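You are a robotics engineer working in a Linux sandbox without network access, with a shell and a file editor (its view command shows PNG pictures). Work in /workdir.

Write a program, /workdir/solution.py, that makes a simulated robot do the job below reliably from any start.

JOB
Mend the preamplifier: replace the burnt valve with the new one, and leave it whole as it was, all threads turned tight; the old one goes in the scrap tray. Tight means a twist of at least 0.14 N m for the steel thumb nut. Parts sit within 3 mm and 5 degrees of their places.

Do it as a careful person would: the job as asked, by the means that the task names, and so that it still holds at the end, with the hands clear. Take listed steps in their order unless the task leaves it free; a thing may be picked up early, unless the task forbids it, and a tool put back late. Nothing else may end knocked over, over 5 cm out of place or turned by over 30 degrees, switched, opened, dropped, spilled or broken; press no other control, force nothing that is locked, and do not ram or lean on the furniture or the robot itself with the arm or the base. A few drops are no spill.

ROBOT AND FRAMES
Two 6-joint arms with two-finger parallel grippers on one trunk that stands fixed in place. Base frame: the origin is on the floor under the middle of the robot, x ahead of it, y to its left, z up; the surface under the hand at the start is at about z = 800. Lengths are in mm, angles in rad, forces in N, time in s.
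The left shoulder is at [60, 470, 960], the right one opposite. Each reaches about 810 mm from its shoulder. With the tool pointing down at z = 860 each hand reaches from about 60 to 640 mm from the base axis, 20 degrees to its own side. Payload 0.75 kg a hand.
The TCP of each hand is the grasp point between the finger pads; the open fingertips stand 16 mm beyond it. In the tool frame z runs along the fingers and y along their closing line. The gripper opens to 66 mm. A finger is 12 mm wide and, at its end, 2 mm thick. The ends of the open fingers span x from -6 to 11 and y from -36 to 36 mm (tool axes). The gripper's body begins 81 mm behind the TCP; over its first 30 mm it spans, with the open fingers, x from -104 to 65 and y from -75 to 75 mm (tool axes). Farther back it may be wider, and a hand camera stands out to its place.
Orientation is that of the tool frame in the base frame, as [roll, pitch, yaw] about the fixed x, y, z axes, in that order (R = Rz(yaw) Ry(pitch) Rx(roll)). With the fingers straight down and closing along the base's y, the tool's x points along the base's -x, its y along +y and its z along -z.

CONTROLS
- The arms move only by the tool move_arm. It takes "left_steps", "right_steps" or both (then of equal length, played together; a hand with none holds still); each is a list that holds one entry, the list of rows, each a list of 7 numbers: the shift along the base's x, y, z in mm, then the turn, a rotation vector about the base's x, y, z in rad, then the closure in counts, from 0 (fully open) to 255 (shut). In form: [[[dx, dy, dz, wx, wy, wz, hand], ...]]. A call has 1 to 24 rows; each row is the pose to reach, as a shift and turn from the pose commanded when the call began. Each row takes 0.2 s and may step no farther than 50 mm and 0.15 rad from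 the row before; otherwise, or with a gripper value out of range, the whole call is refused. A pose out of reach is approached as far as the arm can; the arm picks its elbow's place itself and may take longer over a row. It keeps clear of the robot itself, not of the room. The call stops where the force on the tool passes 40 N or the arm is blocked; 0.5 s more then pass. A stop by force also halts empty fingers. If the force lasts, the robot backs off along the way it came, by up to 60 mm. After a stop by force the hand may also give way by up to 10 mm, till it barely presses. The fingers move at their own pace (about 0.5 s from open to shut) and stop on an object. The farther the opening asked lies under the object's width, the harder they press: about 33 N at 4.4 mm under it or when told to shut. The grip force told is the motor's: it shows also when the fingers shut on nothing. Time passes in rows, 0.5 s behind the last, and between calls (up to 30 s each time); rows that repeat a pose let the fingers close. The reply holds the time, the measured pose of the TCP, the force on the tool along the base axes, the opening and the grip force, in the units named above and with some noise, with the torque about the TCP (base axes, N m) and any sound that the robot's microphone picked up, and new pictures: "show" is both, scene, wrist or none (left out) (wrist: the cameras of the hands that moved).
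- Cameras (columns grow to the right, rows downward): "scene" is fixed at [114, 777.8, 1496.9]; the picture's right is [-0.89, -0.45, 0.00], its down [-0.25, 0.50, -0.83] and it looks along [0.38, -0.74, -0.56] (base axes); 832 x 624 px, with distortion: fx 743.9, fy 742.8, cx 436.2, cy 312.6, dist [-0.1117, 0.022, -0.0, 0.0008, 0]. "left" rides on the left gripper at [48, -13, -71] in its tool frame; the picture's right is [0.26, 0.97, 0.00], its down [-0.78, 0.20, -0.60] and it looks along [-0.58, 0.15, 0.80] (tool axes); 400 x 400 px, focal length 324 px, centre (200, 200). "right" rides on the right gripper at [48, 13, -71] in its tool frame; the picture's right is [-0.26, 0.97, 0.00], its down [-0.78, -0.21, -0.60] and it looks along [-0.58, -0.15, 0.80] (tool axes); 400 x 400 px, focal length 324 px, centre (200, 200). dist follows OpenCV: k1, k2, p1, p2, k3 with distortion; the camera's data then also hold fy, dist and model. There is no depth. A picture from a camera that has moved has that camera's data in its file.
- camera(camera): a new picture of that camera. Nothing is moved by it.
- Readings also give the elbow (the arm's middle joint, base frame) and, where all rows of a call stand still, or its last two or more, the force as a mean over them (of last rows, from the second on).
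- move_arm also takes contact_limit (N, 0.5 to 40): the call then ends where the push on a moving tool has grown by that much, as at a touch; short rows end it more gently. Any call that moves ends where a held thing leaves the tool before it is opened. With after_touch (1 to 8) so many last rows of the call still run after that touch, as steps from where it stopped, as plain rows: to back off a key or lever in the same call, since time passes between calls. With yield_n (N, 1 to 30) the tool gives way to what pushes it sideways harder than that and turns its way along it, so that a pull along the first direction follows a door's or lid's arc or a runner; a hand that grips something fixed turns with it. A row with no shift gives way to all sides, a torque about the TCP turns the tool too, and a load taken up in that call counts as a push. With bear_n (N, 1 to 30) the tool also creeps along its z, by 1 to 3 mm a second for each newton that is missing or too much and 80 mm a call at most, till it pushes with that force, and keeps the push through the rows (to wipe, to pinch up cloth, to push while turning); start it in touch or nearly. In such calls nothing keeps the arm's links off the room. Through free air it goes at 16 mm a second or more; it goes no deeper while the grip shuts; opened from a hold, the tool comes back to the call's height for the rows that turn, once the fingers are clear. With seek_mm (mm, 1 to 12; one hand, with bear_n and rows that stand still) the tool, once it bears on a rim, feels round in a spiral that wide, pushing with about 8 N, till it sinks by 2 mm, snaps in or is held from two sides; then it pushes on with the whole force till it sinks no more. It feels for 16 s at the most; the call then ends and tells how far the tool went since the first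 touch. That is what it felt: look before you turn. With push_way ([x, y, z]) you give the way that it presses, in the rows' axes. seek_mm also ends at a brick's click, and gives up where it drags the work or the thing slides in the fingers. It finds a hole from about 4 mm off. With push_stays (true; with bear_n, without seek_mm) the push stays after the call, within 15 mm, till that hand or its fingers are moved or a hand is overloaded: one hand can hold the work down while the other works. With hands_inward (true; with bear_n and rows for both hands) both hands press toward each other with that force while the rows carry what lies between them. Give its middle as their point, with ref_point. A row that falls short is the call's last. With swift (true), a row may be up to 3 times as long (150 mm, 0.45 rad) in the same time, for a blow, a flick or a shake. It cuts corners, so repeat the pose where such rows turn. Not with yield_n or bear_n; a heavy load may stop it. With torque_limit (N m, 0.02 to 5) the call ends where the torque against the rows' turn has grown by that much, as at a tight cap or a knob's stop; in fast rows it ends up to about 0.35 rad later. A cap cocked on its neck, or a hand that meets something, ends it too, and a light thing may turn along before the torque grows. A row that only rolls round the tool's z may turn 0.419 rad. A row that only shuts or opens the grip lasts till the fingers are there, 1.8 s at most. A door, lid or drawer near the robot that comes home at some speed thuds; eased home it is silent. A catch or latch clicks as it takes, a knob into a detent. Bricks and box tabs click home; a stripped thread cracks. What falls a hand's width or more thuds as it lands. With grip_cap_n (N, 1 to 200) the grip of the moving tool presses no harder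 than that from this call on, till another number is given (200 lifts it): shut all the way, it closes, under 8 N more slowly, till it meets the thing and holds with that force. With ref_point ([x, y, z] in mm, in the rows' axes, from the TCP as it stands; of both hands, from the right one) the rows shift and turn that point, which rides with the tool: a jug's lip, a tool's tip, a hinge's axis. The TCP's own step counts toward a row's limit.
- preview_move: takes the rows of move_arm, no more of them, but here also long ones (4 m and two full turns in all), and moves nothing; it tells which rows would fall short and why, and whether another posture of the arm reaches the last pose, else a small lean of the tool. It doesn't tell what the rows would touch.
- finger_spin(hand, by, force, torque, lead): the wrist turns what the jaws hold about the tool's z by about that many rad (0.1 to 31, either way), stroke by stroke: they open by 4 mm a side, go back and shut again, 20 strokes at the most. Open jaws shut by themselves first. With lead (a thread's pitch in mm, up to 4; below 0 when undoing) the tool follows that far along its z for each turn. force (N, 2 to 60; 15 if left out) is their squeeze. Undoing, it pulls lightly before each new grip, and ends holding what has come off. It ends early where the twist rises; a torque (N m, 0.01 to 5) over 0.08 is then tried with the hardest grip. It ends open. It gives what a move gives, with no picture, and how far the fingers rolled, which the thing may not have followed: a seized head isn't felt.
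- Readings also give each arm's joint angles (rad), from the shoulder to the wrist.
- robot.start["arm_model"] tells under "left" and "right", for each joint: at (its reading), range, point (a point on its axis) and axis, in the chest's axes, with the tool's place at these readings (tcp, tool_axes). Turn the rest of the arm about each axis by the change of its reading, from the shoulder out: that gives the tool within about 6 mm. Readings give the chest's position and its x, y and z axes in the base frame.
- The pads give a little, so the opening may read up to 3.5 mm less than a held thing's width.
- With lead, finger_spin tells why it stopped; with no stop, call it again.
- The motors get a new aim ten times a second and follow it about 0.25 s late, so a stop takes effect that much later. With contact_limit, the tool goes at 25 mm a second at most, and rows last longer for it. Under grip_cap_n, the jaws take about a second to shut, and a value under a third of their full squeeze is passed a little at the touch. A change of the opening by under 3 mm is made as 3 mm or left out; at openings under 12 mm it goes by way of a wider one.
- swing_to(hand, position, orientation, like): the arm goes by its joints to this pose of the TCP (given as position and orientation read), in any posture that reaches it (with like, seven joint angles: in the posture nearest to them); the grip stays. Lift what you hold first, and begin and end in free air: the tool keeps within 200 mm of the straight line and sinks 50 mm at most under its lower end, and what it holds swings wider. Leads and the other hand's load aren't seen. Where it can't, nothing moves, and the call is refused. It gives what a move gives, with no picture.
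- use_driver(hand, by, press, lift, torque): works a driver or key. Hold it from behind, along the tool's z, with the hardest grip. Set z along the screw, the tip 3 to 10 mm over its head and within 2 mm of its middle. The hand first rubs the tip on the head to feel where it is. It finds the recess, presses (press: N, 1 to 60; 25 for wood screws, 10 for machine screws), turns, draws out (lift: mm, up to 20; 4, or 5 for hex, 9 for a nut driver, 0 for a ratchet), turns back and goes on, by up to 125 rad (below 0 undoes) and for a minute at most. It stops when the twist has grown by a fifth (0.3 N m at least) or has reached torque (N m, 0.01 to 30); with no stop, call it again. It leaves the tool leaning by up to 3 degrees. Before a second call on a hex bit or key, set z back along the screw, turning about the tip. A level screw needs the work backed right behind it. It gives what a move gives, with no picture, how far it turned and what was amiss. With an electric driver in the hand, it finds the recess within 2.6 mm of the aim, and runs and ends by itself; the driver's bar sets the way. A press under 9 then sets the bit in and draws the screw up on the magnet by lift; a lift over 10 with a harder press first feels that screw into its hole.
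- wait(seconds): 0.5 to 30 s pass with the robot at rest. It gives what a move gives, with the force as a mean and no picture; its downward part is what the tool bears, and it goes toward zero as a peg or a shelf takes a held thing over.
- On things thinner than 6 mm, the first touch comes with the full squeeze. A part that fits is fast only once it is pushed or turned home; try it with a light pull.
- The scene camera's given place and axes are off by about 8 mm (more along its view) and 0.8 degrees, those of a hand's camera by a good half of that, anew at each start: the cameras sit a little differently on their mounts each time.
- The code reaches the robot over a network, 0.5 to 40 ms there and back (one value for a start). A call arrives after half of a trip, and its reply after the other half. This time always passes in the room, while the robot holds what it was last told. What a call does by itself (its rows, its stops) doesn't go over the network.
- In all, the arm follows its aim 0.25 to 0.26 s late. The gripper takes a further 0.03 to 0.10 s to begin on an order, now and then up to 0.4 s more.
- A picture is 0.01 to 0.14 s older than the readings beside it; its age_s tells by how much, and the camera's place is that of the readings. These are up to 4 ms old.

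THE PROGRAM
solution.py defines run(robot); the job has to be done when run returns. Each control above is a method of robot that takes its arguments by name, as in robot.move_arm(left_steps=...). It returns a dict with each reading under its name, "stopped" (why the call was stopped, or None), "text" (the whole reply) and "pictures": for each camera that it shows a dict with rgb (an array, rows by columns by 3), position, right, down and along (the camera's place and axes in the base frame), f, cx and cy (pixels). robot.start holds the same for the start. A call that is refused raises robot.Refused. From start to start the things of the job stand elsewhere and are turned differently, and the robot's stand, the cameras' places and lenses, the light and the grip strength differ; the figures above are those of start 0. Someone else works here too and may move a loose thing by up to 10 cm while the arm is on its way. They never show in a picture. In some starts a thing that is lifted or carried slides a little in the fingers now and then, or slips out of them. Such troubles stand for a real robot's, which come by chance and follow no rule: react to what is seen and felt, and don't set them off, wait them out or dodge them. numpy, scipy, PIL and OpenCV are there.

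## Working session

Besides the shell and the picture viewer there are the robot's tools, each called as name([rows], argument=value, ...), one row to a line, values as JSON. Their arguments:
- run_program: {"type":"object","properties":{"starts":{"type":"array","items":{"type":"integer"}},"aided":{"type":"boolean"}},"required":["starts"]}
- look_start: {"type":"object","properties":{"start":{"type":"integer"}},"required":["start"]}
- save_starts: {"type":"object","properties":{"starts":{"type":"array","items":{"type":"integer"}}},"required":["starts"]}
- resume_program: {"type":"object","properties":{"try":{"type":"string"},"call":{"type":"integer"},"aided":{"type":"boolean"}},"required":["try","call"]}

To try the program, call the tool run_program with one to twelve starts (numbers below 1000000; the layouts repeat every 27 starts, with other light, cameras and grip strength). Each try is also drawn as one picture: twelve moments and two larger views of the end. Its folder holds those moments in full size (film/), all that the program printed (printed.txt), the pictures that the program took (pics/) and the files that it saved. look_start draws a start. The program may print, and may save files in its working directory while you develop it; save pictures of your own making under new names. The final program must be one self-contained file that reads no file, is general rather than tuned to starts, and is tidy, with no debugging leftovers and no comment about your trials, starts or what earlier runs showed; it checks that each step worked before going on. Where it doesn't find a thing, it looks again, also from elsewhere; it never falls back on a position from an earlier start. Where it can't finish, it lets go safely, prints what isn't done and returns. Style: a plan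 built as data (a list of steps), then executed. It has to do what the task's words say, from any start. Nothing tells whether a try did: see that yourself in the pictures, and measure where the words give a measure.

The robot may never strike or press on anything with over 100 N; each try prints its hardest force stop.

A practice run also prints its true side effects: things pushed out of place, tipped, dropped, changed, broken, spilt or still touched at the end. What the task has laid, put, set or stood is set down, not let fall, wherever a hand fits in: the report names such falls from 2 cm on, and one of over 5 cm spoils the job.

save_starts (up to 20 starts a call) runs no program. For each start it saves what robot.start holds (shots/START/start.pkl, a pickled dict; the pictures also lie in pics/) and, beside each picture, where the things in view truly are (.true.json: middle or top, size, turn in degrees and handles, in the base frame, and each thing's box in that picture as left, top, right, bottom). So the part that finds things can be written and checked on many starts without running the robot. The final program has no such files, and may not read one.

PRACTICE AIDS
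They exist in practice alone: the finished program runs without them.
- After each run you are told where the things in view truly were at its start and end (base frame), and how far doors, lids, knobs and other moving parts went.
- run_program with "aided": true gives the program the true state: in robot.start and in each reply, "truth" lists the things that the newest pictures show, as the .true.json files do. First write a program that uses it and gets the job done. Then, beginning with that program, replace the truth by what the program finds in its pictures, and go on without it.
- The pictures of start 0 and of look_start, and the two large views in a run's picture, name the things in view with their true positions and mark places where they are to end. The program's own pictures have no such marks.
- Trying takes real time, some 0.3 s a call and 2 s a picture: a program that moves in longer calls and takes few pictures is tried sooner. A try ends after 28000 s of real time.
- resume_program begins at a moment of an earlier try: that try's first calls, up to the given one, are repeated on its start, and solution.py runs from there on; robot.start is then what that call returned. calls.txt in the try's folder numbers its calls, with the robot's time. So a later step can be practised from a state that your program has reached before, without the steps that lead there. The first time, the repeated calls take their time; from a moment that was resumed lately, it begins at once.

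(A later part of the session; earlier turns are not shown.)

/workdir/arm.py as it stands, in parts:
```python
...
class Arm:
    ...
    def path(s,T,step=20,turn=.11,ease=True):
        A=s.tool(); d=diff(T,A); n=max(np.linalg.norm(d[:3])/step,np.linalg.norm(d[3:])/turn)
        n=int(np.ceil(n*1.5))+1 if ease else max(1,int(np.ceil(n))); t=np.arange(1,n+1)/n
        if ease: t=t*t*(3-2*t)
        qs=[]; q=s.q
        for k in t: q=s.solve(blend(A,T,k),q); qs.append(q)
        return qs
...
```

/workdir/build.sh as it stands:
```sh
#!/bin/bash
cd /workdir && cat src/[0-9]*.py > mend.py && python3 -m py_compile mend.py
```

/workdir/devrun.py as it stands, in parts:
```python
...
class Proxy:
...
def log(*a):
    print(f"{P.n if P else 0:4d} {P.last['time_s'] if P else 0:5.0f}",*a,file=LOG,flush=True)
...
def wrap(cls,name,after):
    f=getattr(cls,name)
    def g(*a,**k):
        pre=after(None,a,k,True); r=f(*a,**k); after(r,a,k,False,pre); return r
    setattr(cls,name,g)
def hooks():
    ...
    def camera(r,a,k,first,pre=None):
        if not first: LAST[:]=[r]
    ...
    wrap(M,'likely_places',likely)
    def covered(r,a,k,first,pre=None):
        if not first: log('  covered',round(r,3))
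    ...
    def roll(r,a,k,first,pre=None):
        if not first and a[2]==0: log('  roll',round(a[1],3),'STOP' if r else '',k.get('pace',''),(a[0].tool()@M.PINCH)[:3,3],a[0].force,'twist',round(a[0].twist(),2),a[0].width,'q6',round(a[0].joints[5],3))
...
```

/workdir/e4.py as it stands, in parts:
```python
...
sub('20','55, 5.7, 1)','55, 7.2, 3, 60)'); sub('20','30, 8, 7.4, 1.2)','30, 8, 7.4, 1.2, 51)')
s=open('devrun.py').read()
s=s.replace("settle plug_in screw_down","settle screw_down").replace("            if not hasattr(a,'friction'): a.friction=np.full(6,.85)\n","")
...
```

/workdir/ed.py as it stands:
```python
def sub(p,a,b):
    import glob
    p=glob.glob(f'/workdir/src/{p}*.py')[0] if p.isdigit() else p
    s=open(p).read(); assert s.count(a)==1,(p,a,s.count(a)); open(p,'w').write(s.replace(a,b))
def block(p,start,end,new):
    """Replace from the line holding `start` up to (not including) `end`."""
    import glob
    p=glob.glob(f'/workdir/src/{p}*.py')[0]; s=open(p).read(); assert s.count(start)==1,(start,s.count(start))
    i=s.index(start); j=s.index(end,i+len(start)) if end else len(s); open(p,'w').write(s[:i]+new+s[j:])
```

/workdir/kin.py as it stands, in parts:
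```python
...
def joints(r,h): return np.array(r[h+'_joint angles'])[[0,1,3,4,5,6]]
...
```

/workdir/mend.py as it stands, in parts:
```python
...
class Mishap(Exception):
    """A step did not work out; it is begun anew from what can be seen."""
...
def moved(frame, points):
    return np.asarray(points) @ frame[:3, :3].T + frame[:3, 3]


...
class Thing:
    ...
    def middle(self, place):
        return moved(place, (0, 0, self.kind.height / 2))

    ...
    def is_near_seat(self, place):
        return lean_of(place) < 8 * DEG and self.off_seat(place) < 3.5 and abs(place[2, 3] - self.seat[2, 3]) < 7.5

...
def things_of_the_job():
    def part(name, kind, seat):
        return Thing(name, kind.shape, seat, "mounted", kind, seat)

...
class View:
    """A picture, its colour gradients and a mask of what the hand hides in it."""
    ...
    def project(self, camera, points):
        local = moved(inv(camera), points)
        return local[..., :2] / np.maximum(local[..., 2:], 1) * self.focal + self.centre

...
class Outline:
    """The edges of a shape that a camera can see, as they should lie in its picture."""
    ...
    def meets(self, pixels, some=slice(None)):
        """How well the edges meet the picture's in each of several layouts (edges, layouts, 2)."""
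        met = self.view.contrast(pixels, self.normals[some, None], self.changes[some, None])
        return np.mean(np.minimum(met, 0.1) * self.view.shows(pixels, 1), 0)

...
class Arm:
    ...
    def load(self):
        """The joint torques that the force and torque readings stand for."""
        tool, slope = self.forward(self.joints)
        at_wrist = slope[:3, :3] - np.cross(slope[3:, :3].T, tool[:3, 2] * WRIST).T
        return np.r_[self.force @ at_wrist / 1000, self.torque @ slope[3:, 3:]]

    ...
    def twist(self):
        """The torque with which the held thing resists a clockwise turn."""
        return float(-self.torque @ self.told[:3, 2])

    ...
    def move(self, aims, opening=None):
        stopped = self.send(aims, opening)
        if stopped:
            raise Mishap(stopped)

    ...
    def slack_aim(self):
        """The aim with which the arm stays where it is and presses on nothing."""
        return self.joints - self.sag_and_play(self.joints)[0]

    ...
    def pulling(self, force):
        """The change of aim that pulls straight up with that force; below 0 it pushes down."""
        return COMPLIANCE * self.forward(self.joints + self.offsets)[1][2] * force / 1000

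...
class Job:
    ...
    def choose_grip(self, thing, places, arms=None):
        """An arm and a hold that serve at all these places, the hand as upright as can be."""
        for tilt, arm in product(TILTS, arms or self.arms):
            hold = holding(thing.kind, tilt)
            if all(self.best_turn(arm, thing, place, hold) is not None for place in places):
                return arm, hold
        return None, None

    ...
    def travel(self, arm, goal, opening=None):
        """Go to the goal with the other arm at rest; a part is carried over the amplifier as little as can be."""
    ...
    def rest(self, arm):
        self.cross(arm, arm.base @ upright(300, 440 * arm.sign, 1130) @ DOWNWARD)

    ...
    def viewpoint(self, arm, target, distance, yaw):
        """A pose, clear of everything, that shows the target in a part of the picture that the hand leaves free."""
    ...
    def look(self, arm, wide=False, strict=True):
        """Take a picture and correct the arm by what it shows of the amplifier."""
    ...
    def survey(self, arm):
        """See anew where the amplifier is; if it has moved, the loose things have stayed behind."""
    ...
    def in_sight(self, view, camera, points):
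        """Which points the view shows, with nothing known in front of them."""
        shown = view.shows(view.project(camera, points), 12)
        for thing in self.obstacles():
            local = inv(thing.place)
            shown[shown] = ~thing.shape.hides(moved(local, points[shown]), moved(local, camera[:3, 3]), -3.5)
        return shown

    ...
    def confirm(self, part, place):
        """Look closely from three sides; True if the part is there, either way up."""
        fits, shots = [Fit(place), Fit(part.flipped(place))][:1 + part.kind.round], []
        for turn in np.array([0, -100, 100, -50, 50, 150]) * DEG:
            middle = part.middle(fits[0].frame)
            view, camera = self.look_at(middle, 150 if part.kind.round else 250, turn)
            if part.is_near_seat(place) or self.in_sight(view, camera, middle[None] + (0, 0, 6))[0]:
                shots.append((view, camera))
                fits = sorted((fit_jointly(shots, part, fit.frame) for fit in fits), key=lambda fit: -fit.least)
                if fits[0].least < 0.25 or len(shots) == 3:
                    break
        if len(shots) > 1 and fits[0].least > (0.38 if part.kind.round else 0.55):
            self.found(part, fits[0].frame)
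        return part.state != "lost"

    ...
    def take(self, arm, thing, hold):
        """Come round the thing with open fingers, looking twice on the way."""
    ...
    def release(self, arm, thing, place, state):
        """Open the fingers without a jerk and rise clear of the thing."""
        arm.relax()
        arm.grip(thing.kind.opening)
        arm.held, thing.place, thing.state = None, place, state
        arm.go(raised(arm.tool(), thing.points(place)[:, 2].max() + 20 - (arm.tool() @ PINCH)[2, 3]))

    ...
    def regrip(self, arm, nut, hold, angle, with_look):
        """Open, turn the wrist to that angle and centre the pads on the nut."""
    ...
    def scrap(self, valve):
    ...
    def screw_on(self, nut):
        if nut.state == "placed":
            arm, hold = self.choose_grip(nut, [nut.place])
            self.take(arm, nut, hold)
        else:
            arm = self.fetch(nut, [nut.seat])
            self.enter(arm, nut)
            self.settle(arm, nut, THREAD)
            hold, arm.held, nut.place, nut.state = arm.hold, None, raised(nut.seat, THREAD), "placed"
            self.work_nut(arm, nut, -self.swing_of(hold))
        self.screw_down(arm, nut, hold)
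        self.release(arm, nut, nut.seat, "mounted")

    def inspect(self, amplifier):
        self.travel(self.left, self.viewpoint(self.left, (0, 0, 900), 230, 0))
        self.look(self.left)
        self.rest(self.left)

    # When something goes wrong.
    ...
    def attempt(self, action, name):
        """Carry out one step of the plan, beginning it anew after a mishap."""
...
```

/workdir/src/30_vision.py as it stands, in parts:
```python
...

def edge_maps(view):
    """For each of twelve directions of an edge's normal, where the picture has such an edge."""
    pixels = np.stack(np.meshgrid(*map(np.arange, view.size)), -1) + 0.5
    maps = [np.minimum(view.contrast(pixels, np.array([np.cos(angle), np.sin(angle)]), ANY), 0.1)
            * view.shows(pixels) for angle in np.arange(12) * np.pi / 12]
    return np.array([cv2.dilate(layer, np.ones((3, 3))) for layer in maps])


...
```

```bash
cd /workdir; time python3 t77.py 041 045 2>&1 | tail -30; cat t79.py
```

```text
041 0326 can vis true 0.81 0.69 false 0.66 0.49
041 0451 new valve vis true 0.45 0.38 false 0.45 0.4
041 0459 new valve vis true 0 0 false 0.62 0.5
041 0467 new valve vis true 0.51 0.45 false 0.49 0.47
041 0478 new valve vis true 0 0 false 0.5 0.48
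041 0482 new valve --- true 0 0 false 0.54 0.5
041 0487 new valve vis true 0.67 0.62 false 0.44 0.38
041 0526 can --- true 0 0 false 0.81 0.52
041 0531 can --- true 0 0 false 0.59 0.52
041 0614 guard vis true 0.89 0.85 false 0.72 0.63
045 0455 left nut vis true 0.64 0.53 false 0.72 0.44
045 0459 left nut --- true 0.4 0.26 false 0.49 0.27
045 0464 left nut --- true 0 0 false 0.56 0.39
045 0468 left nut vis true 0.52 0.44 false 0.71 0.51
045 0476 left nut --- true 0 0 false 0.4 0.27
045 0479 left nut --- true 0 0 false 0.75 0.54
045 0484 left nut vis true 0.68 0.61 false 0.41 0.38
from t77 import *
for M.BLUR,M.AGN,M.CLUT in eval(sys.argv[1]):
  print('cfg',M.BLUR,M.AGN,M.CLUT)
  for r in ('049','050','051','052'):
    D=[get(f) for f in sorted(glob.glob(f'runs/{r}_start9/ov/*.search'))]; p=D[0][3]; true=np.array(D[0][0]['true'][0][0]); out=''
    for idx in ((0,1,2),(0,3,4)):
        shots=[(D[i][1],D[i][0]['cam']) for i in idx]; t=time.time(); P=tumbled_places(shots,p); t=time.time()-t
        e=[norm(p.middle(q)-true) for q in P]; f=fit_jointly(shots,p,P[0])
        out+=f' | {t:.0f}s e0 {e[0]:.0f} min {min(e):.0f} least {f.least:.2f} err {norm(p.middle(f.frame)-true):.1f} lean {lean_of(f.frame)/DEG:.0f}'
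    print(r,D[0][0]['true'][0][1],out)
real	0m38.101s
user	0m38.070s
sys	0m0.412s
```

```bash
cd /workdir; python3 - <<'E'
from ed import *
sub('50','if part.is_near_seat(place) or self.in_sight(view, camera, middle[None] + (0, 0, 6))[0]:','if part.is_near_seat(place) or not part.kind.round or self.in_sight(view, camera, middle[None] + (0, 0, 6))[0]:')
E
./build.sh; ls runs | tail -32 | tr '\n' ' '; grep -n -E "STEP|release|tighten|sight" runs/045_start9/trace.txt | tail -40 | cut -c1-170; tail -30 runs/045_start9/printed.txt; ls runs/045_start9
```

```text
030_start19 030_start24 030_start6 031_start13 032_start19 033_start6 034_start6 035_start24 036_start0 037_start13 037_start18 037_start24 037_start3 038_start18 039_start18 040_start18 041_start13 042_start13 043_start27 043_start33 044_start13 045_start0 045_start18 045_start9 046_start9 047_start9 048_start9 049_start9 050_start9 051_start9 052_start9 053_start9 119: 223   358   sight left 0.58 225 [-0.2 -0.1  0.  -0.  -0.   0. ] at [  1.2  -1.4 937.8]
135: 248   387   release burnt valve left pinch [ -94.6 -109.6  888.1] yaw -75 tilt 0 [ 1.3  0.  -7.4] 34.1 
138: 253   399   sight right 0.55 352 [ 2.6 -1.8 -0.8 -0.1 -0.   1. ] at [ -90.1 -124.2  921.5]
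140: 255   401   sight right 0.58 170 [-0.3 -0.   0.1  0.1 -0.   0. ] at [ -93.8 -112.6  889.4]
147: 270   420   sight right 0.68 148 [-0.2 -0.1 -0.1 -0.   0.   0. ] at [-167.5 -222.9 1066.2]
149: 275   428   release burnt valve right pinch [ -92.4 -309.1  885.8] yaw 61 tilt 30 [-0.2  1.1 -6.4] 34.1 
152: 278   431 STEP 6 put_on new valve
159: 292   457   sight left 0.72 135 [-0.1  0.8  0.1 -0.  -0.  -0.1] at [  1.7   0.3 934. ]
161: 294   459   sight left 0.67 122 [-0.1  0.1  0.  -0.  -0.   0. ] at [  2.   -1.  916.9]
188: 328   497   release new valve left pinch [ -1.6   1.1 935.4] yaw -61 tilt 2 [ 1.9  0.9 -6.9] 30.0 
189: 328   497 STEP 7 put_on can
190: 330   501   sight left 0.72 446 [ 0.2 -0.3 -0.3  0.   0.   0. ] at [-93.5  49.6 933. ]
192: 332   502   sight left 0.61 279 [ 0.2 -0.1 -0.1  0.   0.  -0. ] at [-93.2  49.8 897.9]
198: 340   512   sight left 0.63 155 [ 0.2 -0.1  0.1 -0.  -0.  -0. ] at [   1.1   -1.4 1000.7]
200: 342   514   sight left 0.69 150 [-0.  -0.   0.1 -0.  -0.  -0. ] at [  2.   -2.4 985.2]
215: 357   530   release can left pinch [ -0.1  -0.8 941.1] yaw -60 tilt 3 [ 1.  -1.  -7.5] 43.9 
216: 357   530 STEP 8 put_on guard
217: 360   536   sight left 0.86 248 [-0.7  0.2  0.3 -0.  -0.   0.1] at [  7.7 252.7 891.1]
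219: 362   538   sight left 0.76 78 [-0.1  0.2 -0.1  0.  -0.   0. ] at [  8.5 250.6 855.9]
236: 382   564   release guard left pinch [ -2.1   1.4 962.2] yaw -90 tilt 2 [ 1.2 -1.  -6.5] 66.0 
237: 382   564 STEP 9 put_on left nut
245: 397   587   sight left 0.55 228 [ 0.9 -0.4  0.2  0.  -0.   0.1] at [   2.6   88.1 1003.4]
247: 399   589   sight left 0.56 208 [ 0.1  0.2  0.   0.   0.  -0. ] at [  3.5  88.8 987.8]
264: 423   624   sight left 0.61 205 [-1.7  0.9 -0.1  0.   0.   0. ] at [  1.7  91.3 967.7]
269: 435   649   sight left 0.6 207 [-1.4 -0.6 -0.1 -0.   0.   0.2] at [  1.7  90.8 965.7]
274: 447   675   sight left 0.58 202 [-2.1 -0.6 -0.   0.   0.   0.3] at [  0.5  90.1 964. ]
280: 457   700   sight left 0.59 293 [-0.1 -1.5 -0.1 -0.   0.   0.3] at [  2.   90.8 964.3]
328: 506   735   tighten left nut left pinch [  1.1  88.8 954.7] yaw -55 tilt 0 [-2.2 -0.1  1.3] 19.5 
330: 509   738   release left nut left pinch [  1.7  88.5 976.4] yaw -55 tilt 0 [ 3.8 -0.8 -5.7] 31.5 
331: 509   738 STEP 10 put_on right nut
338: 521   757   sight left 0.82 192 [ 1.1 -0.6 -0.2  0.  -0.   0.6] at [   4.2  -90.8 1003.6]
340: 523   759   sight left 0.77 192 [-0.  -0.2  0.   0.  -0.  -0. ] at [  1.8 -91.5 986.6]
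357: 543   790   sight left 0.65 385 [-0.9  1.4 -0.2  0.  -0.  -0.3] at [  2.9 -87.8 964.7]
362: 556   816   sight left 0.63 379 [-0.7  0.9 -0.1  0.  -0.  -0.2] at [  2.7 -88.1 963.2]
367: 570   844   sight left 0.66 378 [-0.4  0.9 -0.   0.  -0.  -0.3] at [  2.2 -87.5 960.7]
373: 580   870   sight left 0.75 271 [ 0.7 -0.2 -0.   0.  -0.  -0.1] at [  2.4 -92.8 963.6]
384: 591   878   tighten right nut left pinch [  0.9 -91.2 954.2] yaw -46 tilt 0 [ 1.7 -2.3  3.8] 20.7 
386: 594   881   release right nut left pinch [  0.6 -90.3 973.9] yaw -46 tilt 0 [ 1.4 -0.6 -6.3] 30.7 
387: 594   881 STEP 11 inspect amplifier
388: 596   884   sight left 0.77 662 [-0.2  0.5  0.1  0.   0.  -0.1] at [ -21.4  -10.9 1047.8]
DONE
calls 597 time 887.6 real 1175
calls.txt
film
film.png
follow.pkl
ov
pics
printed.txt
send.pkl
solution.py
state_0.pkl
state_1.pkl
state_10.pkl
state_11.pkl
state_2.pkl
state_3.pkl
state_4.pkl
state_5.pkl
state_6.pkl
state_7.pkl
state_8.pkl
state_9.pkl
state_99.pkl
trace.txt
```

```bash
cd /workdir; cat > t80.py <<'E'
import pickle,glob,sys,numpy as np
from mend import *
np.set_printoptions(precision=1,suppress=True,linewidth=200)
T=things_of_the_job()
def rise_seen(view, part, camera):
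    outline = Outline(view, part.shape, inv(part.seat) @ camera)
    if outline.count<20: return None
    rises = np.arange(-3, 12.1, 0.5)
    met = outline.meets(view.project(camera, moved(part.seat, outline.points)[:, None] + rises[:, None] * (0, 0, 1)))
    return float(rises[met.argmax()]), round(float(met.max()),3), outline.count
for r in sys.argv[1:]:
  for f in sorted(glob.glob(f'runs/{r}/ov/*.amp')):
    d=pickle.load(open(f,'rb')); v=View(d['pic']); v.hidden=np.unpackbits(d['hidden'])[:160000].reshape(400,400).copy()
    if 'guard' not in d['mounted'] or (d['n']>30 and 'burnt valve' in d['mounted']): continue
    print(r,d['n'],d['cam'][:3,3],[ (n[0],n in d['mounted'],rise_seen(v,T[n],d['cam'])) for n in ('left nut','right nut','guard')])
E
python3 t80.py 045_start9 045_start0 045_start18
```

```text
045_start9 14 [-174.9   91.4 1269.4] [('l', True, (2.5, 0.095, 87)), ('r', True, None), ('g', True, (0.5, 0.094, 194))]
045_start9 16 [ -81.   -46.1 1143.8] [('l', True, (0.5, 0.09, 24)), ('r', True, (0.5, 0.085, 86)), ('g', True, (0.0, 0.092, 324))]
045_start9 18 [ -33.8   59.2 1084.3] [('l', True, None), ('r', True, (0.0, 0.089, 92)), ('g', True, (-0.5, 0.09, 290))]
045_start9 21 [  -6.   -67.5 1076.7] [('l', True, (0.5, 0.078, 93)), ('r', True, None), ('g', True, (0.5, 0.092, 193))]
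045_start9 25 [-155.7 -158.7 1122.9] [('l', True, None), ('r', True, (0.0, 0.083, 90)), ('g', True, (0.0, 0.09, 227))]
045_start9 27 [ -76.5 -194.4 1066.3] [('l', True, (1.0, 0.069, 100)), ('r', True, (0.5, 0.081, 93)), ('g', True, (0.5, 0.081, 360))]
045_start9 29 [-105.1 -252.4 1126. ] [('l', True, None), ('r', True, None), ('g', True, None)]
045_start9 397 [ -54.1  103.2 1079.6] [('l', False, (0.5, 0.018, 62)), ('r', False, None), ('g', True, (-2.0, 0.083, 100))]
045_start9 399 [ -53.6  103.9 1063.8] [('l', False, (4.0, 0.01, 46)), ('r', False, None), ('g', True, (-1.5, 0.09, 83))]
045_start9 423 [ -11.1   34.1 1044. ] [('l', False, (3.5, 0.077, 85)), ('r', False, None), ('g', True, (1.0, 0.081, 79))]
045_start9 435 [ -11.7   34.  1042.2] [('l', False, (3.0, 0.075, 85)), ('r', False, None), ('g', True, (1.5, 0.081, 79))]
045_start9 447 [ -12.6   32.9 1040.1] [('l', False, (1.0, 0.083, 85)), ('r', False, None), ('g', True, (1.0, 0.081, 76))]
045_start9 457 [ -55.6  101.  1040.6] [('l', False, (1.0, 0.091, 85)), ('r', False, None), ('g', True, (-1.5, 0.089, 76))]
045_start9 521 [ -44.8  -59.4 1080.2] [('l', True, None), ('r', False, (-3.0, 0.018, 67)), ('g', True, (0.5, 0.093, 118))]
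045_start9 523 [ -47.   -58.8 1062.8] [('l', True, None), ('r', False, (2.5, 0.014, 37)), ('g', True, (0.0, 0.093, 110))]
045_start9 543 [ -27.7 -137.9 1040.8] [('l', True, None), ('r', False, (3.5, 0.082, 85)), ('g', True, (-1.0, 0.085, 84))]
045_start9 556 [ -28.6 -137.4 1039.6] [('l', True, None), ('r', False, (1.5, 0.082, 81)), ('g', True, (0.5, 0.089, 79))]
045_start9 570 [ -29.4 -137.1 1036.8] [('l', True, None), ('r', False, (0.0, 0.085, 84)), ('g', True, (0.0, 0.089, 78))]
045_start9 580 [ -47.5  -61.6 1039.7] [('l', True, None), ('r', False, (0.5, 0.086, 84)), ('g', True, (-1.0, 0.089, 105))]
045_start9 596 [ -77.8  -21.3 1125. ] [('l', True, (-1.0, 0.092, 72)), ('r', True, (0.5, 0.087, 74)), ('g', True, (0.0, 0.087, 282))]
045_start0 14 [-197.8   77.5 1172.6] [('l', True, (-0.5, 0.085, 86)), ('r', True, None), ('g', True, (0.5, 0.092, 180))]
045_start0 16 [ -84.3  -36.5 1143.6] [('l', True, (-3.0, 0.083, 28)), ('r', True, (-1.0, 0.089, 86)), ('g', True, (-0.5, 0.087, 341))]
045_start0 18 [ -32.2   59.  1082.2] [('l', True, None), ('r', True, (-0.5, 0.092, 92)), ('g', True, (0.5, 0.087, 290))]
045_start0 21 [  -9.   -67.2 1076.3] [('l', True, (0.5, 0.074, 93)), ('r', True, None), ('g', True, (-0.5, 0.09, 232))]
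045_start0 25 [-145.8 -129.7 1144.9] [('l', True, None), ('r', True, (-1.5, 0.092, 86)), ('g', True, (-0.5, 0.093, 205))]
045_start0 27 [ -69.6 -173.3 1086. ] [('l', True, (0.0, 0.083, 98)), ('r', True, (-1.0, 0.095, 86)), ('g', True, (-0.5, 0.089, 360))]
045_start0 29 [-105.7 -243.4 1127. ] [('l', True, None), ('r', True, None), ('g', True, None)]
045_start0 453 [ -82.8   -1.7 1135.2] [('l', False, (-3.0, 0.032, 86)), ('r', False, None), ('g', True, (-0.5, 0.089, 301))]
045_start0 455 [-135.6  207.4 1077.4] [('l', False, (-3.0, 0.034, 94)), ('r', False, None), ('g', True, (0.0, 0.096, 83))]
045_start0 464 [ -74.8  231.9 1077.1] [('l', False, None), ('r', False, None), ('g', True, None)]
045_start0 466 [ -92.5  131.2 1018.2] [('l', False, (4.5, 0.032, 94)), ('r', False, None), ('g', True, (0.0, 0.095, 168))]
045_start0 468 [-112.   115.  1074.7] [('l', False, (-2.0, 0.026, 86)), ('r', False, None), ('g', True, (0.0, 0.094, 296))]
045_start0 470 [  64.4  126.7 1001.3] [('l', False, None), ('r', False, None), ('g', True, None)]
045_start0 473 [139.8 162.5 969.7] [('l', False, None), ('r', False, None), ('g', True, None)]
045_start0 479 [  62.   140.9 1075.1] [('l', False, (10.5, 0.025, 86)), ('r', False, (-1.0, 0.018, 98)), ('g', True, (-0.5, 0.093, 346))]
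045_start0 482 [-120.6   78.1 1022.3] [('l', False, None), ('r', False, (-0.5, 0.018, 39)), ('g', True, (0.0, 0.099, 265))]
045_start0 488 [ 55.2 256.1 968.3] [('l', False, None), ('r', False, None), ('g', True, None)]
045_start0 505 [ -42.5  104.3 1062.3] [('l', False, (-0.5, 0.016, 61)), ('r', False, None), ('g', True, (-1.5, 0.08, 78))]
045_start0 507 [ -41.3  105.5 1050.9] [('l', False, (8.0, 0.011, 48)), ('r', False, None), ('g', True, (-2.0, 0.085, 68))]
045_start0 540 [ -16.1   48.  1029.2] [('l', False, (4.0, 0.075, 84)), ('r', False, None), ('g', True, (0.5, 0.077, 67))]
045_start0 556 [ -17.7   46.1 1025.7] [('l', False, (2.0, 0.071, 84)), ('r', False, None), ('g', True, (-1.0, 0.078, 66))]
045_start0 570 [ -18.7   46.2 1022.2] [('l', False, (1.0, 0.075, 84)), ('r', False, None), ('g', True, (0.0, 0.075, 62))]
045_start0 583 [ -43.7  105.3 1024.6] [('l', False, (1.0, 0.08, 85)), ('r', False, None), ('g', True, (-1.0, 0.077, 64))]
045_start0 623 [ -44.3  -53.8 1048.7] [('l', True, None), ('r', False, (-3.0, 0.026, 81)), ('g', True, (0.0, 0.091, 66))]
045_start0 625 [ -45.1  -54.6 1039.1] [('l', True, None), ('r', False, (-2.5, 0.019, 64)), ('g', True, (-0.5, 0.093, 66))]
045_start0 652 [ -50.3  -99.  1019.5] [('l', True, None), ('r', False, (5.0, 0.077, 85)), ('g', True, (0.0, 0.075, 71))]
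045_start0 670 [ -51.6  -97.9 1015.3] [('l', True, None), ('r', False, (3.0, 0.075, 83)), ('g', True, (-0.5, 0.077, 70))]
045_start0 693 [ -48.7  -97.9 1015.9] [('l', True, None), ('r', False, (2.0, 0.075, 82)), ('g', True, (0.0, 0.084, 68))]
045_start0 713 [ -48.4  -96.7 1015.1] [('l', True, None), ('r', False, (1.0, 0.086, 83)), ('g', True, (-0.5, 0.088, 68))]
045_start0 728 [ -46.3  -54.6 1014.5] [('l', True, None), ('r', False, (0.5, 0.082, 85)), ('g', True, (-0.5, 0.07, 72))]
045_start0 749 [ -78.7  -20.7 1128.2] [('l', True, (0.0, 0.087, 56)), ('r', True, (0.5, 0.081, 38)), ('g', True, (0.0, 0.087, 272))]
045_start18 14 [-150.7   72.6 1179.2] [('l', True, (-1.5, 0.086, 86)), ('r', True, None), ('g', True, (2.0, 0.098, 170))]
045_start18 16 [ -94.2  -12.2 1137.7] [('l', True, None), ('r', True, (-0.5, 0.08, 86)), ('g', True, (0.0, 0.093, 315))]
045_start18 18 [ -34.    60.2 1078. ] [('l', True, None), ('r', True, (0.0, 0.087, 93)), ('g', True, (-0.5, 0.091, 298))]
045_start18 21 [ -21.6  -51.6 1079.5] [('l', True, (0.0, 0.074, 93)), ('r', True, None), ('g', True, (0.0, 0.092, 229))]
045_start18 25 [-122.1  -76.7 1169.9] [('l', True, None), ('r', True, (0.0, 0.085, 86)), ('g', True, (0.5, 0.094, 291))]
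045_start18 27 [ -39.4 -128.  1114.3] [('l', True, (0.0, 0.075, 95)), ('r', True, (-1.0, 0.09, 85)), ('g', True, (0.5, 0.09, 360))]
045_start18 29 [-107.4 -234.7 1126.8] [('l', True, None), ('r', True, None), ('g', True, None)]
045_start18 389 [ -37.4  116.1 1070.5] [('l', False, (-1.5, 0.013, 59)), ('r', False, None), ('g', True, (-0.5, 0.088, 52))]
045_start18 391 [ -37.3  117.1 1056.6] [('l', False, (7.0, 0.008, 49)), ('r', False, None), ('g', True, (0.5, 0.085, 43))]
045_start18 417 [ -29.5   54.5 1031.3] [('l', False, (4.0, 0.054, 84)), ('r', False, None), ('g', True, (0.0, 0.082, 62))]
045_start18 431 [ -31.5   54.6 1031.5] [('l', False, (2.0, 0.062, 84)), ('r', False, None), ('g', True, (-0.5, 0.085, 62))]
045_start18 445 [ -31.3   55.7 1030.4] [('l', False, (0.5, 0.056, 84)), ('r', False, None), ('g', True, (-0.5, 0.086, 60))]
045_start18 454 [ -35.2  118.3 1033.1] [('l', False, (-0.5, 0.078, 84)), ('r', False, None), ('g', True, (0.0, 0.086, 73))]
045_start18 484 [ -36.  -112.8 1068.3] [('l', True, None), ('r', False, (9.5, 0.011, 56)), ('g', True, (-0.5, 0.09, 44))]
045_start18 486 [ -33.  -111.5 1054. ] [('l', True, None), ('r', False, (9.0, 0.009, 44)), ('g', True, (-1.5, 0.098, 34))]
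045_start18 518 [  29.3 -120.8 1029.1] [('l', True, None), ('r', False, (4.0, 0.082, 84)), ('g', True, (-0.5, 0.081, 77))]
045_start18 534 [  27.  -122.7 1027.7] [('l', True, None), ('r', False, (2.0, 0.075, 79)), ('g', True, (0.0, 0.082, 67))]
045_start18 547 [ -31.5 -115.6 1028.7] [('l', True, None), ('r', False, (1.0, 0.076, 84)), ('g', True, (0.0, 0.089, 72))]
045_start18 575 [  26.5 -122.5 1027.7] [('l', True, None), ('r', False, (0.5, 0.079, 82)), ('g', True, (0.5, 0.08, 72))]
045_start18 586 [ -33.3 -114.8 1026.7] [('l', True, None), ('r', False, (0.5, 0.08, 80)), ('g', True, (-0.5, 0.088, 67))]
045_start18 606 [ -92.5   -3.6 1121.7] [('l', True, None), ('r', True, None), ('g', True, (0.0, 0.095, 221))]
```

```bash
cd /workdir; python3 - <<'E'
from ed import *
sub('30','''def edge_maps(view):''','''def rise_seen(view, part, camera):
    """How far straight over its seat the view shows a part."""
    outline, rises = Outline(view, part.shape, inv(part.seat) @ camera), np.arange(-1, 7, 0.5)
    pixels = view.project(camera, moved(part.seat, outline.points)[:, None] + rises[:, None] * (0, 0, 1))
    return rises[outline.meets(pixels).argmax()] if outline.count >= 20 else 0


def edge_maps(view):''')
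sub('50','''        if nut.state == "placed":
            arm, hold = self.choose_grip(nut, [nut.place])''','''        if nut.state == "placed" and self.tries != 3:     # if that keeps failing, take it off and start afresh
            arm, hold = self.choose_grip(nut, [nut.place])''')
sub('50','''        self.release(arm, nut, nut.seat, "mounted")

    def inspect(self, amplifier):
        self.travel(self.left, self.viewpoint(self.left, (0, 0, 900), 230, 0))
        self.look(self.left)
        self.rest(self.left)
''','''        self.release(arm, nut, nut.seat, "placed")
        if rise_seen(self.look(arm), nut, arm.camera()) > 3:
            raise Mishap(f"the {nut.name} binds before it is down")
        nut.state = "mounted"

    def inspect(self, amplifier):
        """See that the amplifier looks whole and the old valve is still in the tray; get the hands clear."""
        self.survey(self.left)
        self.scrap(self.things["burnt valve"])
        for arm in self.busy:
            self.rest(arm)
''')
sub('50','''            if part.is_near_seat(place) or not part.kind.round or self.in_sight(view, camera, middle[None] + (0, 0, 6))[0]:
''','''            if not part.kind.round or part.is_near_seat(place) or self.in_sight(view, camera, middle[None] + (0, 0, 6)):
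''')
sub('devrun.py','''    def covered(r''','''    def rise(r,a,k,first,pre=None):
        if not first: log('  rise',r)
    wrap(M,'rise_seen',rise)
    def covered(r''')
E
./build.sh
cat > solution.py <<'E'
import sys; sys.path.insert(0,'/workdir')
def run(robot):
    import devrun as D, mend as M, numpy as np
    def script(job):
        job.step=10
        job.attempt("put_on","right nut")
        for name in ("right nut","left nut"):
            nut=job.things[name]; arm,hold=job.choose_grip(nut,[nut.place]); job.take(arm,nut,hold)
            job.regrip(arm,nut,hold,0,True); arm.move([arm.slack_aim()+arm.pulling(-3)],0); q=arm.joints[5]; out=[]
            for i in range(40):
                arm.roll(0.004,0); out.append((round(arm.twist(),2),round(arm.joints[5]-q,3)))
            print(name,[(float(a),float(b)) for a,b in out]); job.release(arm,nut,nut.seat,"placed")
        job.attempt("put_on","left nut"); job.attempt("put_on","right nut"); job.attempt("inspect","amplifier")
    D.run(robot,resume=('045_start9',10),script=script)
E
grep "STEP 10" runs/045_start9/trace.txt
```

```text
 509   738 STEP 10 put_on right nut
```

resume_program(try="045_start9", call=509, aided=true)

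```text
start 9: the program ran to its end; ended at 1459 s after 485 calls; force stops 1, the hardest at 40 N; side effects: none; picture: runs/054_start9/film.png
truly, at the start (base frame, mm): valve guard middle [390.0, 215.0, 933.0], turned -90.0 degrees; tall valve middle [390.0, 265.0, 898.0], turned -90.0 degrees; tall valve middle [390.0, 165.0, 898.0], turned -90.0 degrees; new valve middle [310.0, 5.0, 846.0], turned 90.0 degrees; screening can middle [390.0, 215.0, 891.0], turned -90.0 degrees; steel thumb nut middle [390.0, 305.0, 949.0], turned -90.0 degrees; burnt valve middle [390.0, 215.0, 889.0], turned -90.0 degrees; map sheet middle [350.0, -480.0, 800.0], its own corners [[455.0, -331.0, 800.0], [245.0, -331.0, 800.0], [245.0, -628.0, 800.0], [455.0, -628.0, 800.0]], 100% lying open; preamplifier chassis middle [414.0, 215.0, 884.0], turned -90.0 degrees; repair board middle [380.0, 245.0, 813.0], turned -90.0 degrees; magnifying glass middle [585.0, -565.0, 809.0], turned 177.0 degrees
truly, at the end (base frame, mm): valve guard middle [400.0, 237.0, 933.0], turned -111.0 degrees; tall valve middle [417.0, 284.0, 898.0], turned -111.0 degrees; tall valve middle [381.0, 191.0, 898.0], turned -111.0 degrees; new valve middle [399.0, 237.0, 889.0], turned 69.0 degrees; screening can middle [399.0, 237.0, 891.0], turned -113.0 degrees; steel thumb nut middle [431.0, 321.0, 949.0], turned -140.0 degrees; steel thumb nut middle [367.0, 153.0, 949.0], turned 171.0 degrees; burnt valve middle [299.0, -87.0, 829.0], turned -36.0 degrees; scrap tray top [297.0, -91.0, 819.0], turned -76.0 degrees; map sheet middle [350.0, -480.0, 800.0], its own corners [[455.0, -331.0, 800.0], [245.0, -331.0, 800.0], [245.0, -628.0, 800.0], [455.0, -628.0, 800.0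]], 100% lying open; preamplifier chassis middle [422.0, 229.0, 884.0], turned -111.0 degrees; repair board middle [380.0, 245.0, 813.0], turned -90.0 degrees; preamplifier leaflet middle [644.0, 380.0, 933.0], turned -93.0 degrees; magnifying glass middle [585.0, -565.0, 809.0], turned 177.0 degrees; box tag middle [600.0, -435.0, 800.0], turned -95.0 degrees; box tag middle [600.0, -360.0, 800.0], turned -86.0 degrees
truly, parts that move: embossing press lever turns from 0 (shut) to 48 (open) degrees: -0 at the start, -0 to -0 on the way, -0 at the end; label printer print key slides from 0 (shut) to 3 (open) mm: -0 at the start, -0 to -0 on the way, -0 at the end
put_on right nut: stopped in row 23 (left hand): the force on the tool passed its limit at 40 N (the readings are from after the stop); the commanded pose is now the measured one
right nut [(-0.01, -0.0), (-0.09, -0.0), (-0.05, 0.001), (-0.11, 0.002), (-0.12, 0.003), (-0.13, 0.003), (-0.21, 0.005), (-0.2, 0.008), (-0.2, 0.01), (-0.19, 0.013), (-0.23, 0.015), (-0.29, 0.017), (-0.27, 0.021), (-0.22, 0.024), (-0.27, 0.028), (-0.24, 0.032), (-0.29, 0.04), (-0.22, 0.045), (-0.19, 0.049), (-0.32, 0.052), (-0.21, 0.056), (-0.21, 0.059), (-0.31, 0.063), (-0.27, 0.066), (-0.31, 0.071), (-0.24, 0.074), (-0.27, 0.078), (-0.22, 0.082), (-0.33, 0.086), (-0.24, 0.09), (-0.3, 0.094), (-0.18, 0.098), (-0.26, 0.102), (-0.27, 0.105), (-0.27, 0.109), (-0.24, 0.112), (-0.28, 0.117), (-0.23, 0.121), (-0.26, 0.125), (-0.28, 0.128)]
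left nut [(-0.05, 0.003), (-0.05, 0.005), (-0.05, 0.005), (-0.07, 0.01), (-0.08, 0.01), (-0.1, 0.018), (-0.08, 0.018), (-0.08, 0.023), (-0.09, 0.024), (-0.1, 0.031), (-0.09, 0.037), (-0.08, 0.038), (-0.11, 0.05), (-0.06, 0.05), (-0.02, 0.063), (-0.1, 0.063), (-0.07, 0.063), (-0.09, 0.065), (-0.08, 0.065), (-0.04, 0.077), (-0.03, 0.079), (-0.09, 0.081), (-0.12, 0.08), (-0.05, 0.094), (-0.04, 0.094), (-0.09, 0.098), (-0.08, 0.098), (-0.05, 0.11), (-0.02, 0.11), (-0.08, 0.118), (-0.11, 0.119), (-0.07, 0.119), (-0.11, 0.124), (-0.05, 0.138), (-0.04, 0.14), (-0.04, 0.14), (-0.09, 0.14), (-0.02, 0.155), (-0.04, 0.155), (-0.08, 0.157)]
put_on left nut: the left nut is not where it was
put_on left nut: stopped in row 4 (left hand): the held thing left the tool; the commanded pose is now the measured one
put_on left nut: the fingers lost the left nut
put_on right nut: the fingers lost the right nut
put_on right nut: stopped in row 21 (left hand): the held thing left the tool; the commanded pose is now the measured one
DONE
calls 994 time 1459.1 real 945
```

```bash
cd /workdir; sed -n 1,60p runs/054_start9/trace.txt | cut -c1-200; echo ......; sed -n 276,331p runs/045_start9/trace.txt | cut -c1-150
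```

```text
 510   743    ! stopped in row 23 (left hand): the force on the tool passed its limit at 40 N (the readings are from after the stop); the commanded pose is now the measured one
 510   743 MISHAP stopped in row 23 (left hand): the force on the tool passed its limit at 40 N (the readings are from after the stop); the commanded pose is now the measured one
 515   752   sight left 0.65 716 [-11.5 -22.4   0.4  -0.   -0.   11.3] at [ -37.9  -31.6 1057.7]
 517   758   thing 0.5 85 [-6.9 -2.6  0.2  0.  -0.   0. ] mid [-143.   276.7  822.5] lean 0 
 519   759   thing 0.66 85 [-0.9 -0.3  0.7  0.   0.  -0. ] mid [-143.9  276.4  823.2] lean 0 
 520   760   trim [ 1.   1.  -0.5  0.2 -0.   0.1] -> [-1.2  0.6 -0.9 -0.   0.4  0.2] 1 True
 523   764   trim [-0.4  0.   3.6  0.1  0.1  0.1] -> [ 0.1 -0.4 -0.2 -0.3  0.2  0.4] 2 True
 524   764   take right nut left pinch [-143.7  275.9  828. ] yaw 42 tilt 0 [-0.6  0.2  0.7] 30.9 [([350.0, 363.0, 822.0], 1.0, 180), ([332.0, 534.0, 822.0], -76.0, 0)]
 525   765   shut right nut left pinch [-143.4  276.2  828. ] yaw 42 tilt 0 [3.7 1.2 1.1] 20.0 
 526   767   lift right nut left pinch [-144.   275.9  848.4] yaw 42 tilt 0 [ 0.4 -0.7 -9.1] 20.0 
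 529   774   sight left 0.64 222 [-1.  -0.6 -0.   0.   0.  -0. ] at [   0.7  -90.9 1004.3]
 529   774   slide 0.73 [-0.5  0.  -0.4  0.   0.6  0. ] err (array([-0.2,  0.3, -1.4]), 0)
 531   775   sight left 0.63 190 [-0.3 -0.1  0.  -0.  -0.  -0. ] at [  1.  -91.3 987.6]
 531   775   slide 0.79 [-0.1  0.   0.2  0.   0.1  0. ] err (array([ 0.7,  0.6, -1.4]), 0)
 532   777   hover right nut left pinch [  1.4 -89.9 970.3] yaw -31 tilt 0 [ 2.2 -2.5  4.7] 20.0 
 533   778   trim [-1.7 -3.8  5.3  0.1  0.   0.1] -> [-0.2 -0.5  3.2  0.2  0.   0.7] 1 True
 534   779   land 5.2 [ 2.8  3.7 12.3] [-2.2  2.6  6. ]
 535   780   pull -9 [  3.2 -86.7 966.1] [-4.   2.8  8.6] 19.6 lifting -10.8
 535   780   touch 1.1 [ 0.3 -0.5  1.1  0.1  0.3  0.9] seat [2.6 3.7]
 537   783   trim [ 2.2  4.4  7.2 -0.1 -0.  -0. ] -> [ 0.4 -0.4  4.5  0.1 -0.1 -0.6] 1 True
 538   784   land 6.5 [ 0.1 -0.5 10.9] [-3.3  3.6  4.4]
 539   785   pull -9 [  0.8 -90.9 966. ] [-4.3  3.3  8.1] 19.5 lifting -10.5
 539   785   touch -0.0 [ 0.4 -0.3 -0.   0.1  0.6 -0.6] seat [ 0.2 -0.4]
 544   791   trim [ 1.2 -0.3  6.7 -0.1 -0.2  0.1] -> [-0.1  0.2  4.7 -0.   0.   0.2] 4 True
 545   792   land 6.7 [-0.3  0.6 10.9] [-6.   5.9  2.7]
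 546   793   pull -9 [  0.4 -89.7 966. ] [ 1.5 -2.5 14.7] 19.5 lifting -13.3
 546   793   touch -0.1 [ 0.1  0.1 -0.1 -0.2  0.6  0.2] seat [-0.3  0.7]
 549   796   trim [-0.7  1.5  5.4  0.2  0.2 -0.1] -> [-0.4 -0.2  4.6  0.1  0.1 -0.1] 2 True
 550   798   land 6.6 [-0.7 -1.3 10.8] [-5.9  5.4  2.1]
 551   799   pull -9 [ -1.  -90.9 959.9] [ 0.7 -0.6  8.7] 19.5 lifting -8.3
 552   800   pull -9 [ -0.9 -90.9 959.8] [ 4.1 -3.4 16.3] 19.5 lifting -13.9
 552   800   touch -6.3 [-1.3 -0.5 -6.3  0.1  1.3 -0.1] seat [-1.6 -0.4]
 552   800   enter right nut left pinch [ -0.9 -90.9 959.8] yaw -31 tilt 1 [ 4.1 -3.4 16.3] 19.5 
 552   800   settle right nut left pinch [ -0.9 -90.9 959.8] yaw -31 tilt 1 [ 4.1 -3.4 16.3] 19.5 
 553   801   roll -1.571   [ -0.8 -90.6 959.4] [-2.5  0.7  0.3] twist -0.04 19.5 q6 -1.604
 558   810   roll -3.142   [ -0.7 -92.  960. ] [-1.9  2.7  3.5] twist 0.04 19.4 q6 -1.576
 560   816   roll -3.142   [ -0.6 -91.7 958.9] [-4.1  3.4  2.6] twist 0.02 19.5 q6 -1.574
 562   818   sight left 0.67 484 [-0.5  0.5  0.1  0.  -0.   0.2] at [  1.  -87.9 966.6]
 563   821   roll -3.142   [ -1.5 -90.7 956.9] [-6.1  5.3 -0.7] twist 0.04 19.5 q6 -1.588
 566   828   roll -3.142   [ -1.3 -92.7 958.3] [ 2.  -2.7  7.5] twist 0.02 19.5 q6 -1.578
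 569   835   roll -3.142   [ -0.6 -91.8 957.8] [ 2.6 -2.4  7.1] twist 0.08 19.5 q6 -1.576
 572   842   roll -3.142   [ -1.2 -92.4 957.9] [ 1.  -0.7  8.1] twist 0.09 19.5 q6 -1.579
 574   845   sight left 0.65 484 [-0.3  0.5  0.  -0.  -0.   0. ] at [  2.5 -88.3 965.7]
 575   848   roll -3.142   [ -1.  -91.3 955.9] [-4.3  5.8  2.1] twist 0.05 19.5 q6 -1.574
 578   854   roll -3.142   [ -1.  -91.8 957.1] [ 3.2 -1.7  5.8] twist 0.08 19.6 q6 -1.565
 583   863   roll -3.142   [ -0.9 -93.  957.4] [-1.6  0.9  5. ] twist 0.03 19.5 q6 -1.57
 585   869   roll -3.142   [ -0.7 -92.4 956.4] [-0.7  0.4  6.2] twist 0.07 19.5 q6 -1.577
 587   872   sight left 0.67 478 [-0.7  0.7  0.  -0.  -0.  -0.3] at [  2.4 -87.9 964.5]
 588   877   roll -1.571  0.08 [  0.4 -91.  955. ] [-1.3  0.9  5. ] twist 0.04 19.5 q6 -0.007
 589   881   roll -1.571  0.08 [ -1.2 -91.6 954.8] [-4.3  2.9  1.1] twist 0.02 19.5 q6 -1.57
 592   890   roll -1.571  0.08 [  0.4 -91.3 954.5] [1.1 0.  5.9] twist 0.14 19.5 q6 0.017
 593   892    ! stopped in row 6 (left hand): the torque grew by the amount asked; the commanded pose is now the measured one
 593   892   roll -1.571 STOP 0.08 [  0.2 -91.6 954.4] [-4.1  3.8 -2.8] twist -0.1 19.5 q6 -0.32
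 595   893   sight left 0.57 266 [-0.4  0.1 -0.1  0.   0.  -0.2] at [  2.1 -92.1 963.6]
 597   895   roll -0.03   [  0.2 -91.1 954.2] [ 4.2 -4.9  8.8] twist 0.1 20.7 q6 0.007
 598   896   roll -0.024   [  0.1 -91.1 954.2] [ 1.8 -2.7  7. ] twist 0.15 20.5 q6 -0.024
 599   897   roll -0.019   [  0.3 -91.1 954.1] [ 7.6 -7.4 11.4] twist 0.17 20.5 q6 -0.038
 600   897   roll -0.017   [  0.3 -91.1 954. ] [ 7.  -8.7 10.5] twist 0.08 20.5 q6 -0.063
 601   898   roll -0.026   [  0.2 -91.2 953.8] [ 8.3 -8.9 11.6] twist 0.14 20.4 q6 -0.087
 602   899   roll -0.02   [  0.2 -91.2 953.9] [ 6.9 -7.1  8.8] twist 0.04 20.3 q6 -0.108
......
 451   687   roll -1.571  0.08 [  0.2  92.1 955.5] [3.5 0.  2.3] twist -0.01 19.4 q6 -1.567
 454   696   roll -1.571  0.08 [ -1.1  91.8 955. ] [-5.5  3.7  3.5] twist 0.01 19.4 q6 -0.001
 455   698    ! stopped in row 7 (left hand): the torque grew by the amount asked; the commanded pose is now the measured one
 455   698   roll -1.571 STOP 0.08 [ -0.6  92.5 955. ] [-1.4  0.6  0.8] twist -0.18 19.2 q6 -0.459
 457   700   sight left 0.59 293 [-0.1 -1.5 -0.1 -0.   0.   0.3] at [  2.   90.8 964.3]
 460   702   roll -0.03   [  1.6  89.3 955. ] [1.  0.1 4.5] twist 0.22 20.8 q6 0.017
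 461   703   roll -0.012   [  1.6  89.3 955. ] [0.2 0.3 3.5] twist 0.26 20.8 q6 0.014
 462   704   roll -0.008   [  1.6  89.3 955. ] [-1.1  0.5  4.5] twist 0.28 20.8 q6 0.004
 463   704   roll -0.006   [  1.6  89.3 955. ] [-1.   0.4  4.3] twist 0.21 20.8 q6 0.0
 464   705   roll -0.013   [  1.6  89.3 955. ] [-0.7 -0.3  3.8] twist 0.29 20.8 q6 -0.008
 465   706   roll -0.005   [  1.6  89.3 955. ] [-0.3  0.7  3.7] twist 0.26 20.8 q6 -0.017
 466   707   roll -0.008   [  1.7  89.3 955. ] [-0.7 -0.3  4.7] twist 0.2 20.8 q6 -0.022
 467   707   roll -0.014   [  1.6  89.3 955. ] [-2.9  0.5  1.4] twist 0.29 20.8 q6 -0.041
 468   708   roll -0.005   [  1.5  89.3 955.1] [-1.2  1.1 -0.2] twist 0.23 20.8 q6 -0.045
 469   709   roll -0.011   [  1.5  89.3 955. ] [-4.6  0.8  2.9] twist 0.23 20.8 q6 -0.059
 470   710   roll -0.011   [  1.5  89.3 955.1] [-3.8  1.1  2.8] twist 0.26 20.8 q6 -0.072
 471   710   roll -0.008   [  1.5  89.3 955.1] [ 0.  -0.7  4.4] twist 0.3 20.8 q6 -0.075
 472   711   roll -0.004   [  1.5  89.2 955.1] [-0.6 -0.7  4.1] twist 0.23 20.8 q6 -0.079
 473   712   roll -0.011   [  1.5  89.2 955. ] [-0.4  0.5  3.7] twist 0.26 20.8 q6 -0.091
 474   712   roll -0.008   [  1.6  89.2 955.1] [-0.6  0.1  3.9] twist 0.26 20.8 q6 -0.094
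 475   713   roll -0.008   [  1.5  89.2 955. ] [ 0.6 -0.6  4.5] twist 0.25 20.8 q6 -0.108
 476   714   roll -0.009   [  1.6  89.2 954.9] [-0.3  1.1  4. ] twist 0.22 20.8 q6 -0.122
 477   714   roll -0.012   [  1.7  89.1 955. ] [-4.9  1.3  1.8] twist 0.19 20.8 q6 -0.129
 478   715   roll -0.015   [  1.6  89.2 955. ] [-2.8  0.1  0.5] twist 0.22 20.8 q6 -0.148
 479   716   roll -0.012   [  1.5  89.2 954.9] [ 1.  -2.4  3.6] twist 0.21 20.8 q6 -0.159
 480   717   roll -0.013   [  1.6  89.1 955. ] [-1.4  0.3  1.6] twist 0.17 20.8 q6 -0.174
 481   717   roll -0.017   [  1.4  89.1 954.9] [ 0.1 -0.3  2.9] twist 0.18 20.8 q6 -0.195
 482   718   roll -0.016   [  1.5  89.1 955. ] [ 0.1 -1.2  4.2] twist 0.17 20.7 q6 -0.211
 483   719   roll -0.017   [  1.5  89.1 954.9] [ 0.6 -0.7  4.1] twist 0.16 20.7 q6 -0.23
 484   720   roll -0.018   [  1.5  89.1 955. ] [-0.9  0.2  1.4] twist 0.15 20.7 q6 -0.248
 485   720   roll -0.019   [  1.3  88.9 954.9] [-1.1 -0.2  1.3] twist 0.13 20.5 q6 -0.274
 486   721   roll -0.021   [  1.2  88.9 954.9] [-0.5  0.1  2.3] twist 0.12 20.5 q6 -0.295
 487   722   roll -0.022   [  1.2  88.9 954.9] [-1.2 -0.1  1.5] twist 0.06 20.4 q6 -0.317
 488   722   roll -0.028   [  1.3  88.8 954.9] [-1.7  0.4  1.4] twist 0.06 20.3 q6 -0.352
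 489   723   roll -0.028   [  1.2  88.8 954.9] [-1.9  0.2  2.6] twist 0.04 20.2 q6 -0.379
 490   724   roll -0.03   [  1.2  88.7 954.9] [-1.2  0.2  1.6] twist -0.0 19.9 q6 -0.41
 491   724   roll -0.03   [  1.4  88.7 954.9] [-0.5 -0.1  1.4] twist -0.04 19.8 q6 -0.446
 492   725   roll -0.03   [  1.1  88.8 954.8] [-2.8  1.7  0.1] twist 0.07 19.6 q6 -0.471
 493   726   roll -0.027   [  1.2  88.7 954.8] [-4.7  1.3  0.8] twist 0.1 19.5 q6 -0.49
 494   727   roll -0.024   [  1.3  88.8 954.7] [-1.2  0.1  1.7] twist 0.17 19.5 q6 -0.505
 495   727   roll -0.017   [  1.1  88.8 954.8] [ 1.2 -1.   1.8] twist 0.22 19.5 q6 -0.518
 496   728   roll -0.012   [  1.3  88.8 954.7] [-2.1  0.5  1.4] twist 0.26 19.5 q6 -0.527
 497   729   roll -0.008   [  1.3  88.7 954.7] [-1.  -0.4  1.2] twist 0.25 19.5 q6 -0.534
 498   730   roll -0.009   [  1.2  88.7 954.7] [-1.8 -0.6  1. ] twist 0.28 19.5 q6 -0.545
 499   730   roll -0.006   [  1.2  88.8 954.7] [-2.5  0.1  0.6] twist 0.24 19.5 q6 -0.549
 500   731   roll -0.01   [  1.2  88.7 954.7] [ 0.1 -1.1  1.6] twist 0.28 19.5 q6 -0.557
 501   732   roll -0.006   [  1.1  88.7 954.6] [ 2.  -0.9  1.6] twist 0.28 19.5 q6 -0.561
 502   732   roll -0.006   [  1.2  88.7 954.7] [ 1.  -1.1  1.4] twist 0.27 19.5 q6 -0.567
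 503   733   roll -0.007   [  1.2  88.7 954.7] [-2.1  0.6  1.8] twist 0.32 19.5 q6 -0.572
 504   734   roll -0.002   [  1.1  88.7 954.7] [-2.   0.4  0.6] twist 0.28 19.5 q6 -0.578
 505   735   roll -0.006   [  1.1  88.8 954.7] [-1.8 -0.5  1.6] twist 0.35 19.5 q6 -0.583
 506   735   roll -0.002   [  1.1  88.8 954.7] [-2.2 -0.1  1.3] twist 0.3 19.5 q6 -0.588
 506   735   tighten left nut left pinch [  1.1  88.8 954.7] yaw -55 tilt 0 [-2.2 -0.1  1.3] 19.5 
 506   735   screw_down left nut left pinch [  1.1  88.8 954.7] yaw -55 tilt 0 [-2.2 -0.1  1.3] 19.5 
 509   738   release left nut left pinch [  1.7  88.5 976.4] yaw -55 tilt 0 [ 3.8 -0.8 -5.7] 31.5 
 509   738 STEP 10 put_on right nut
```

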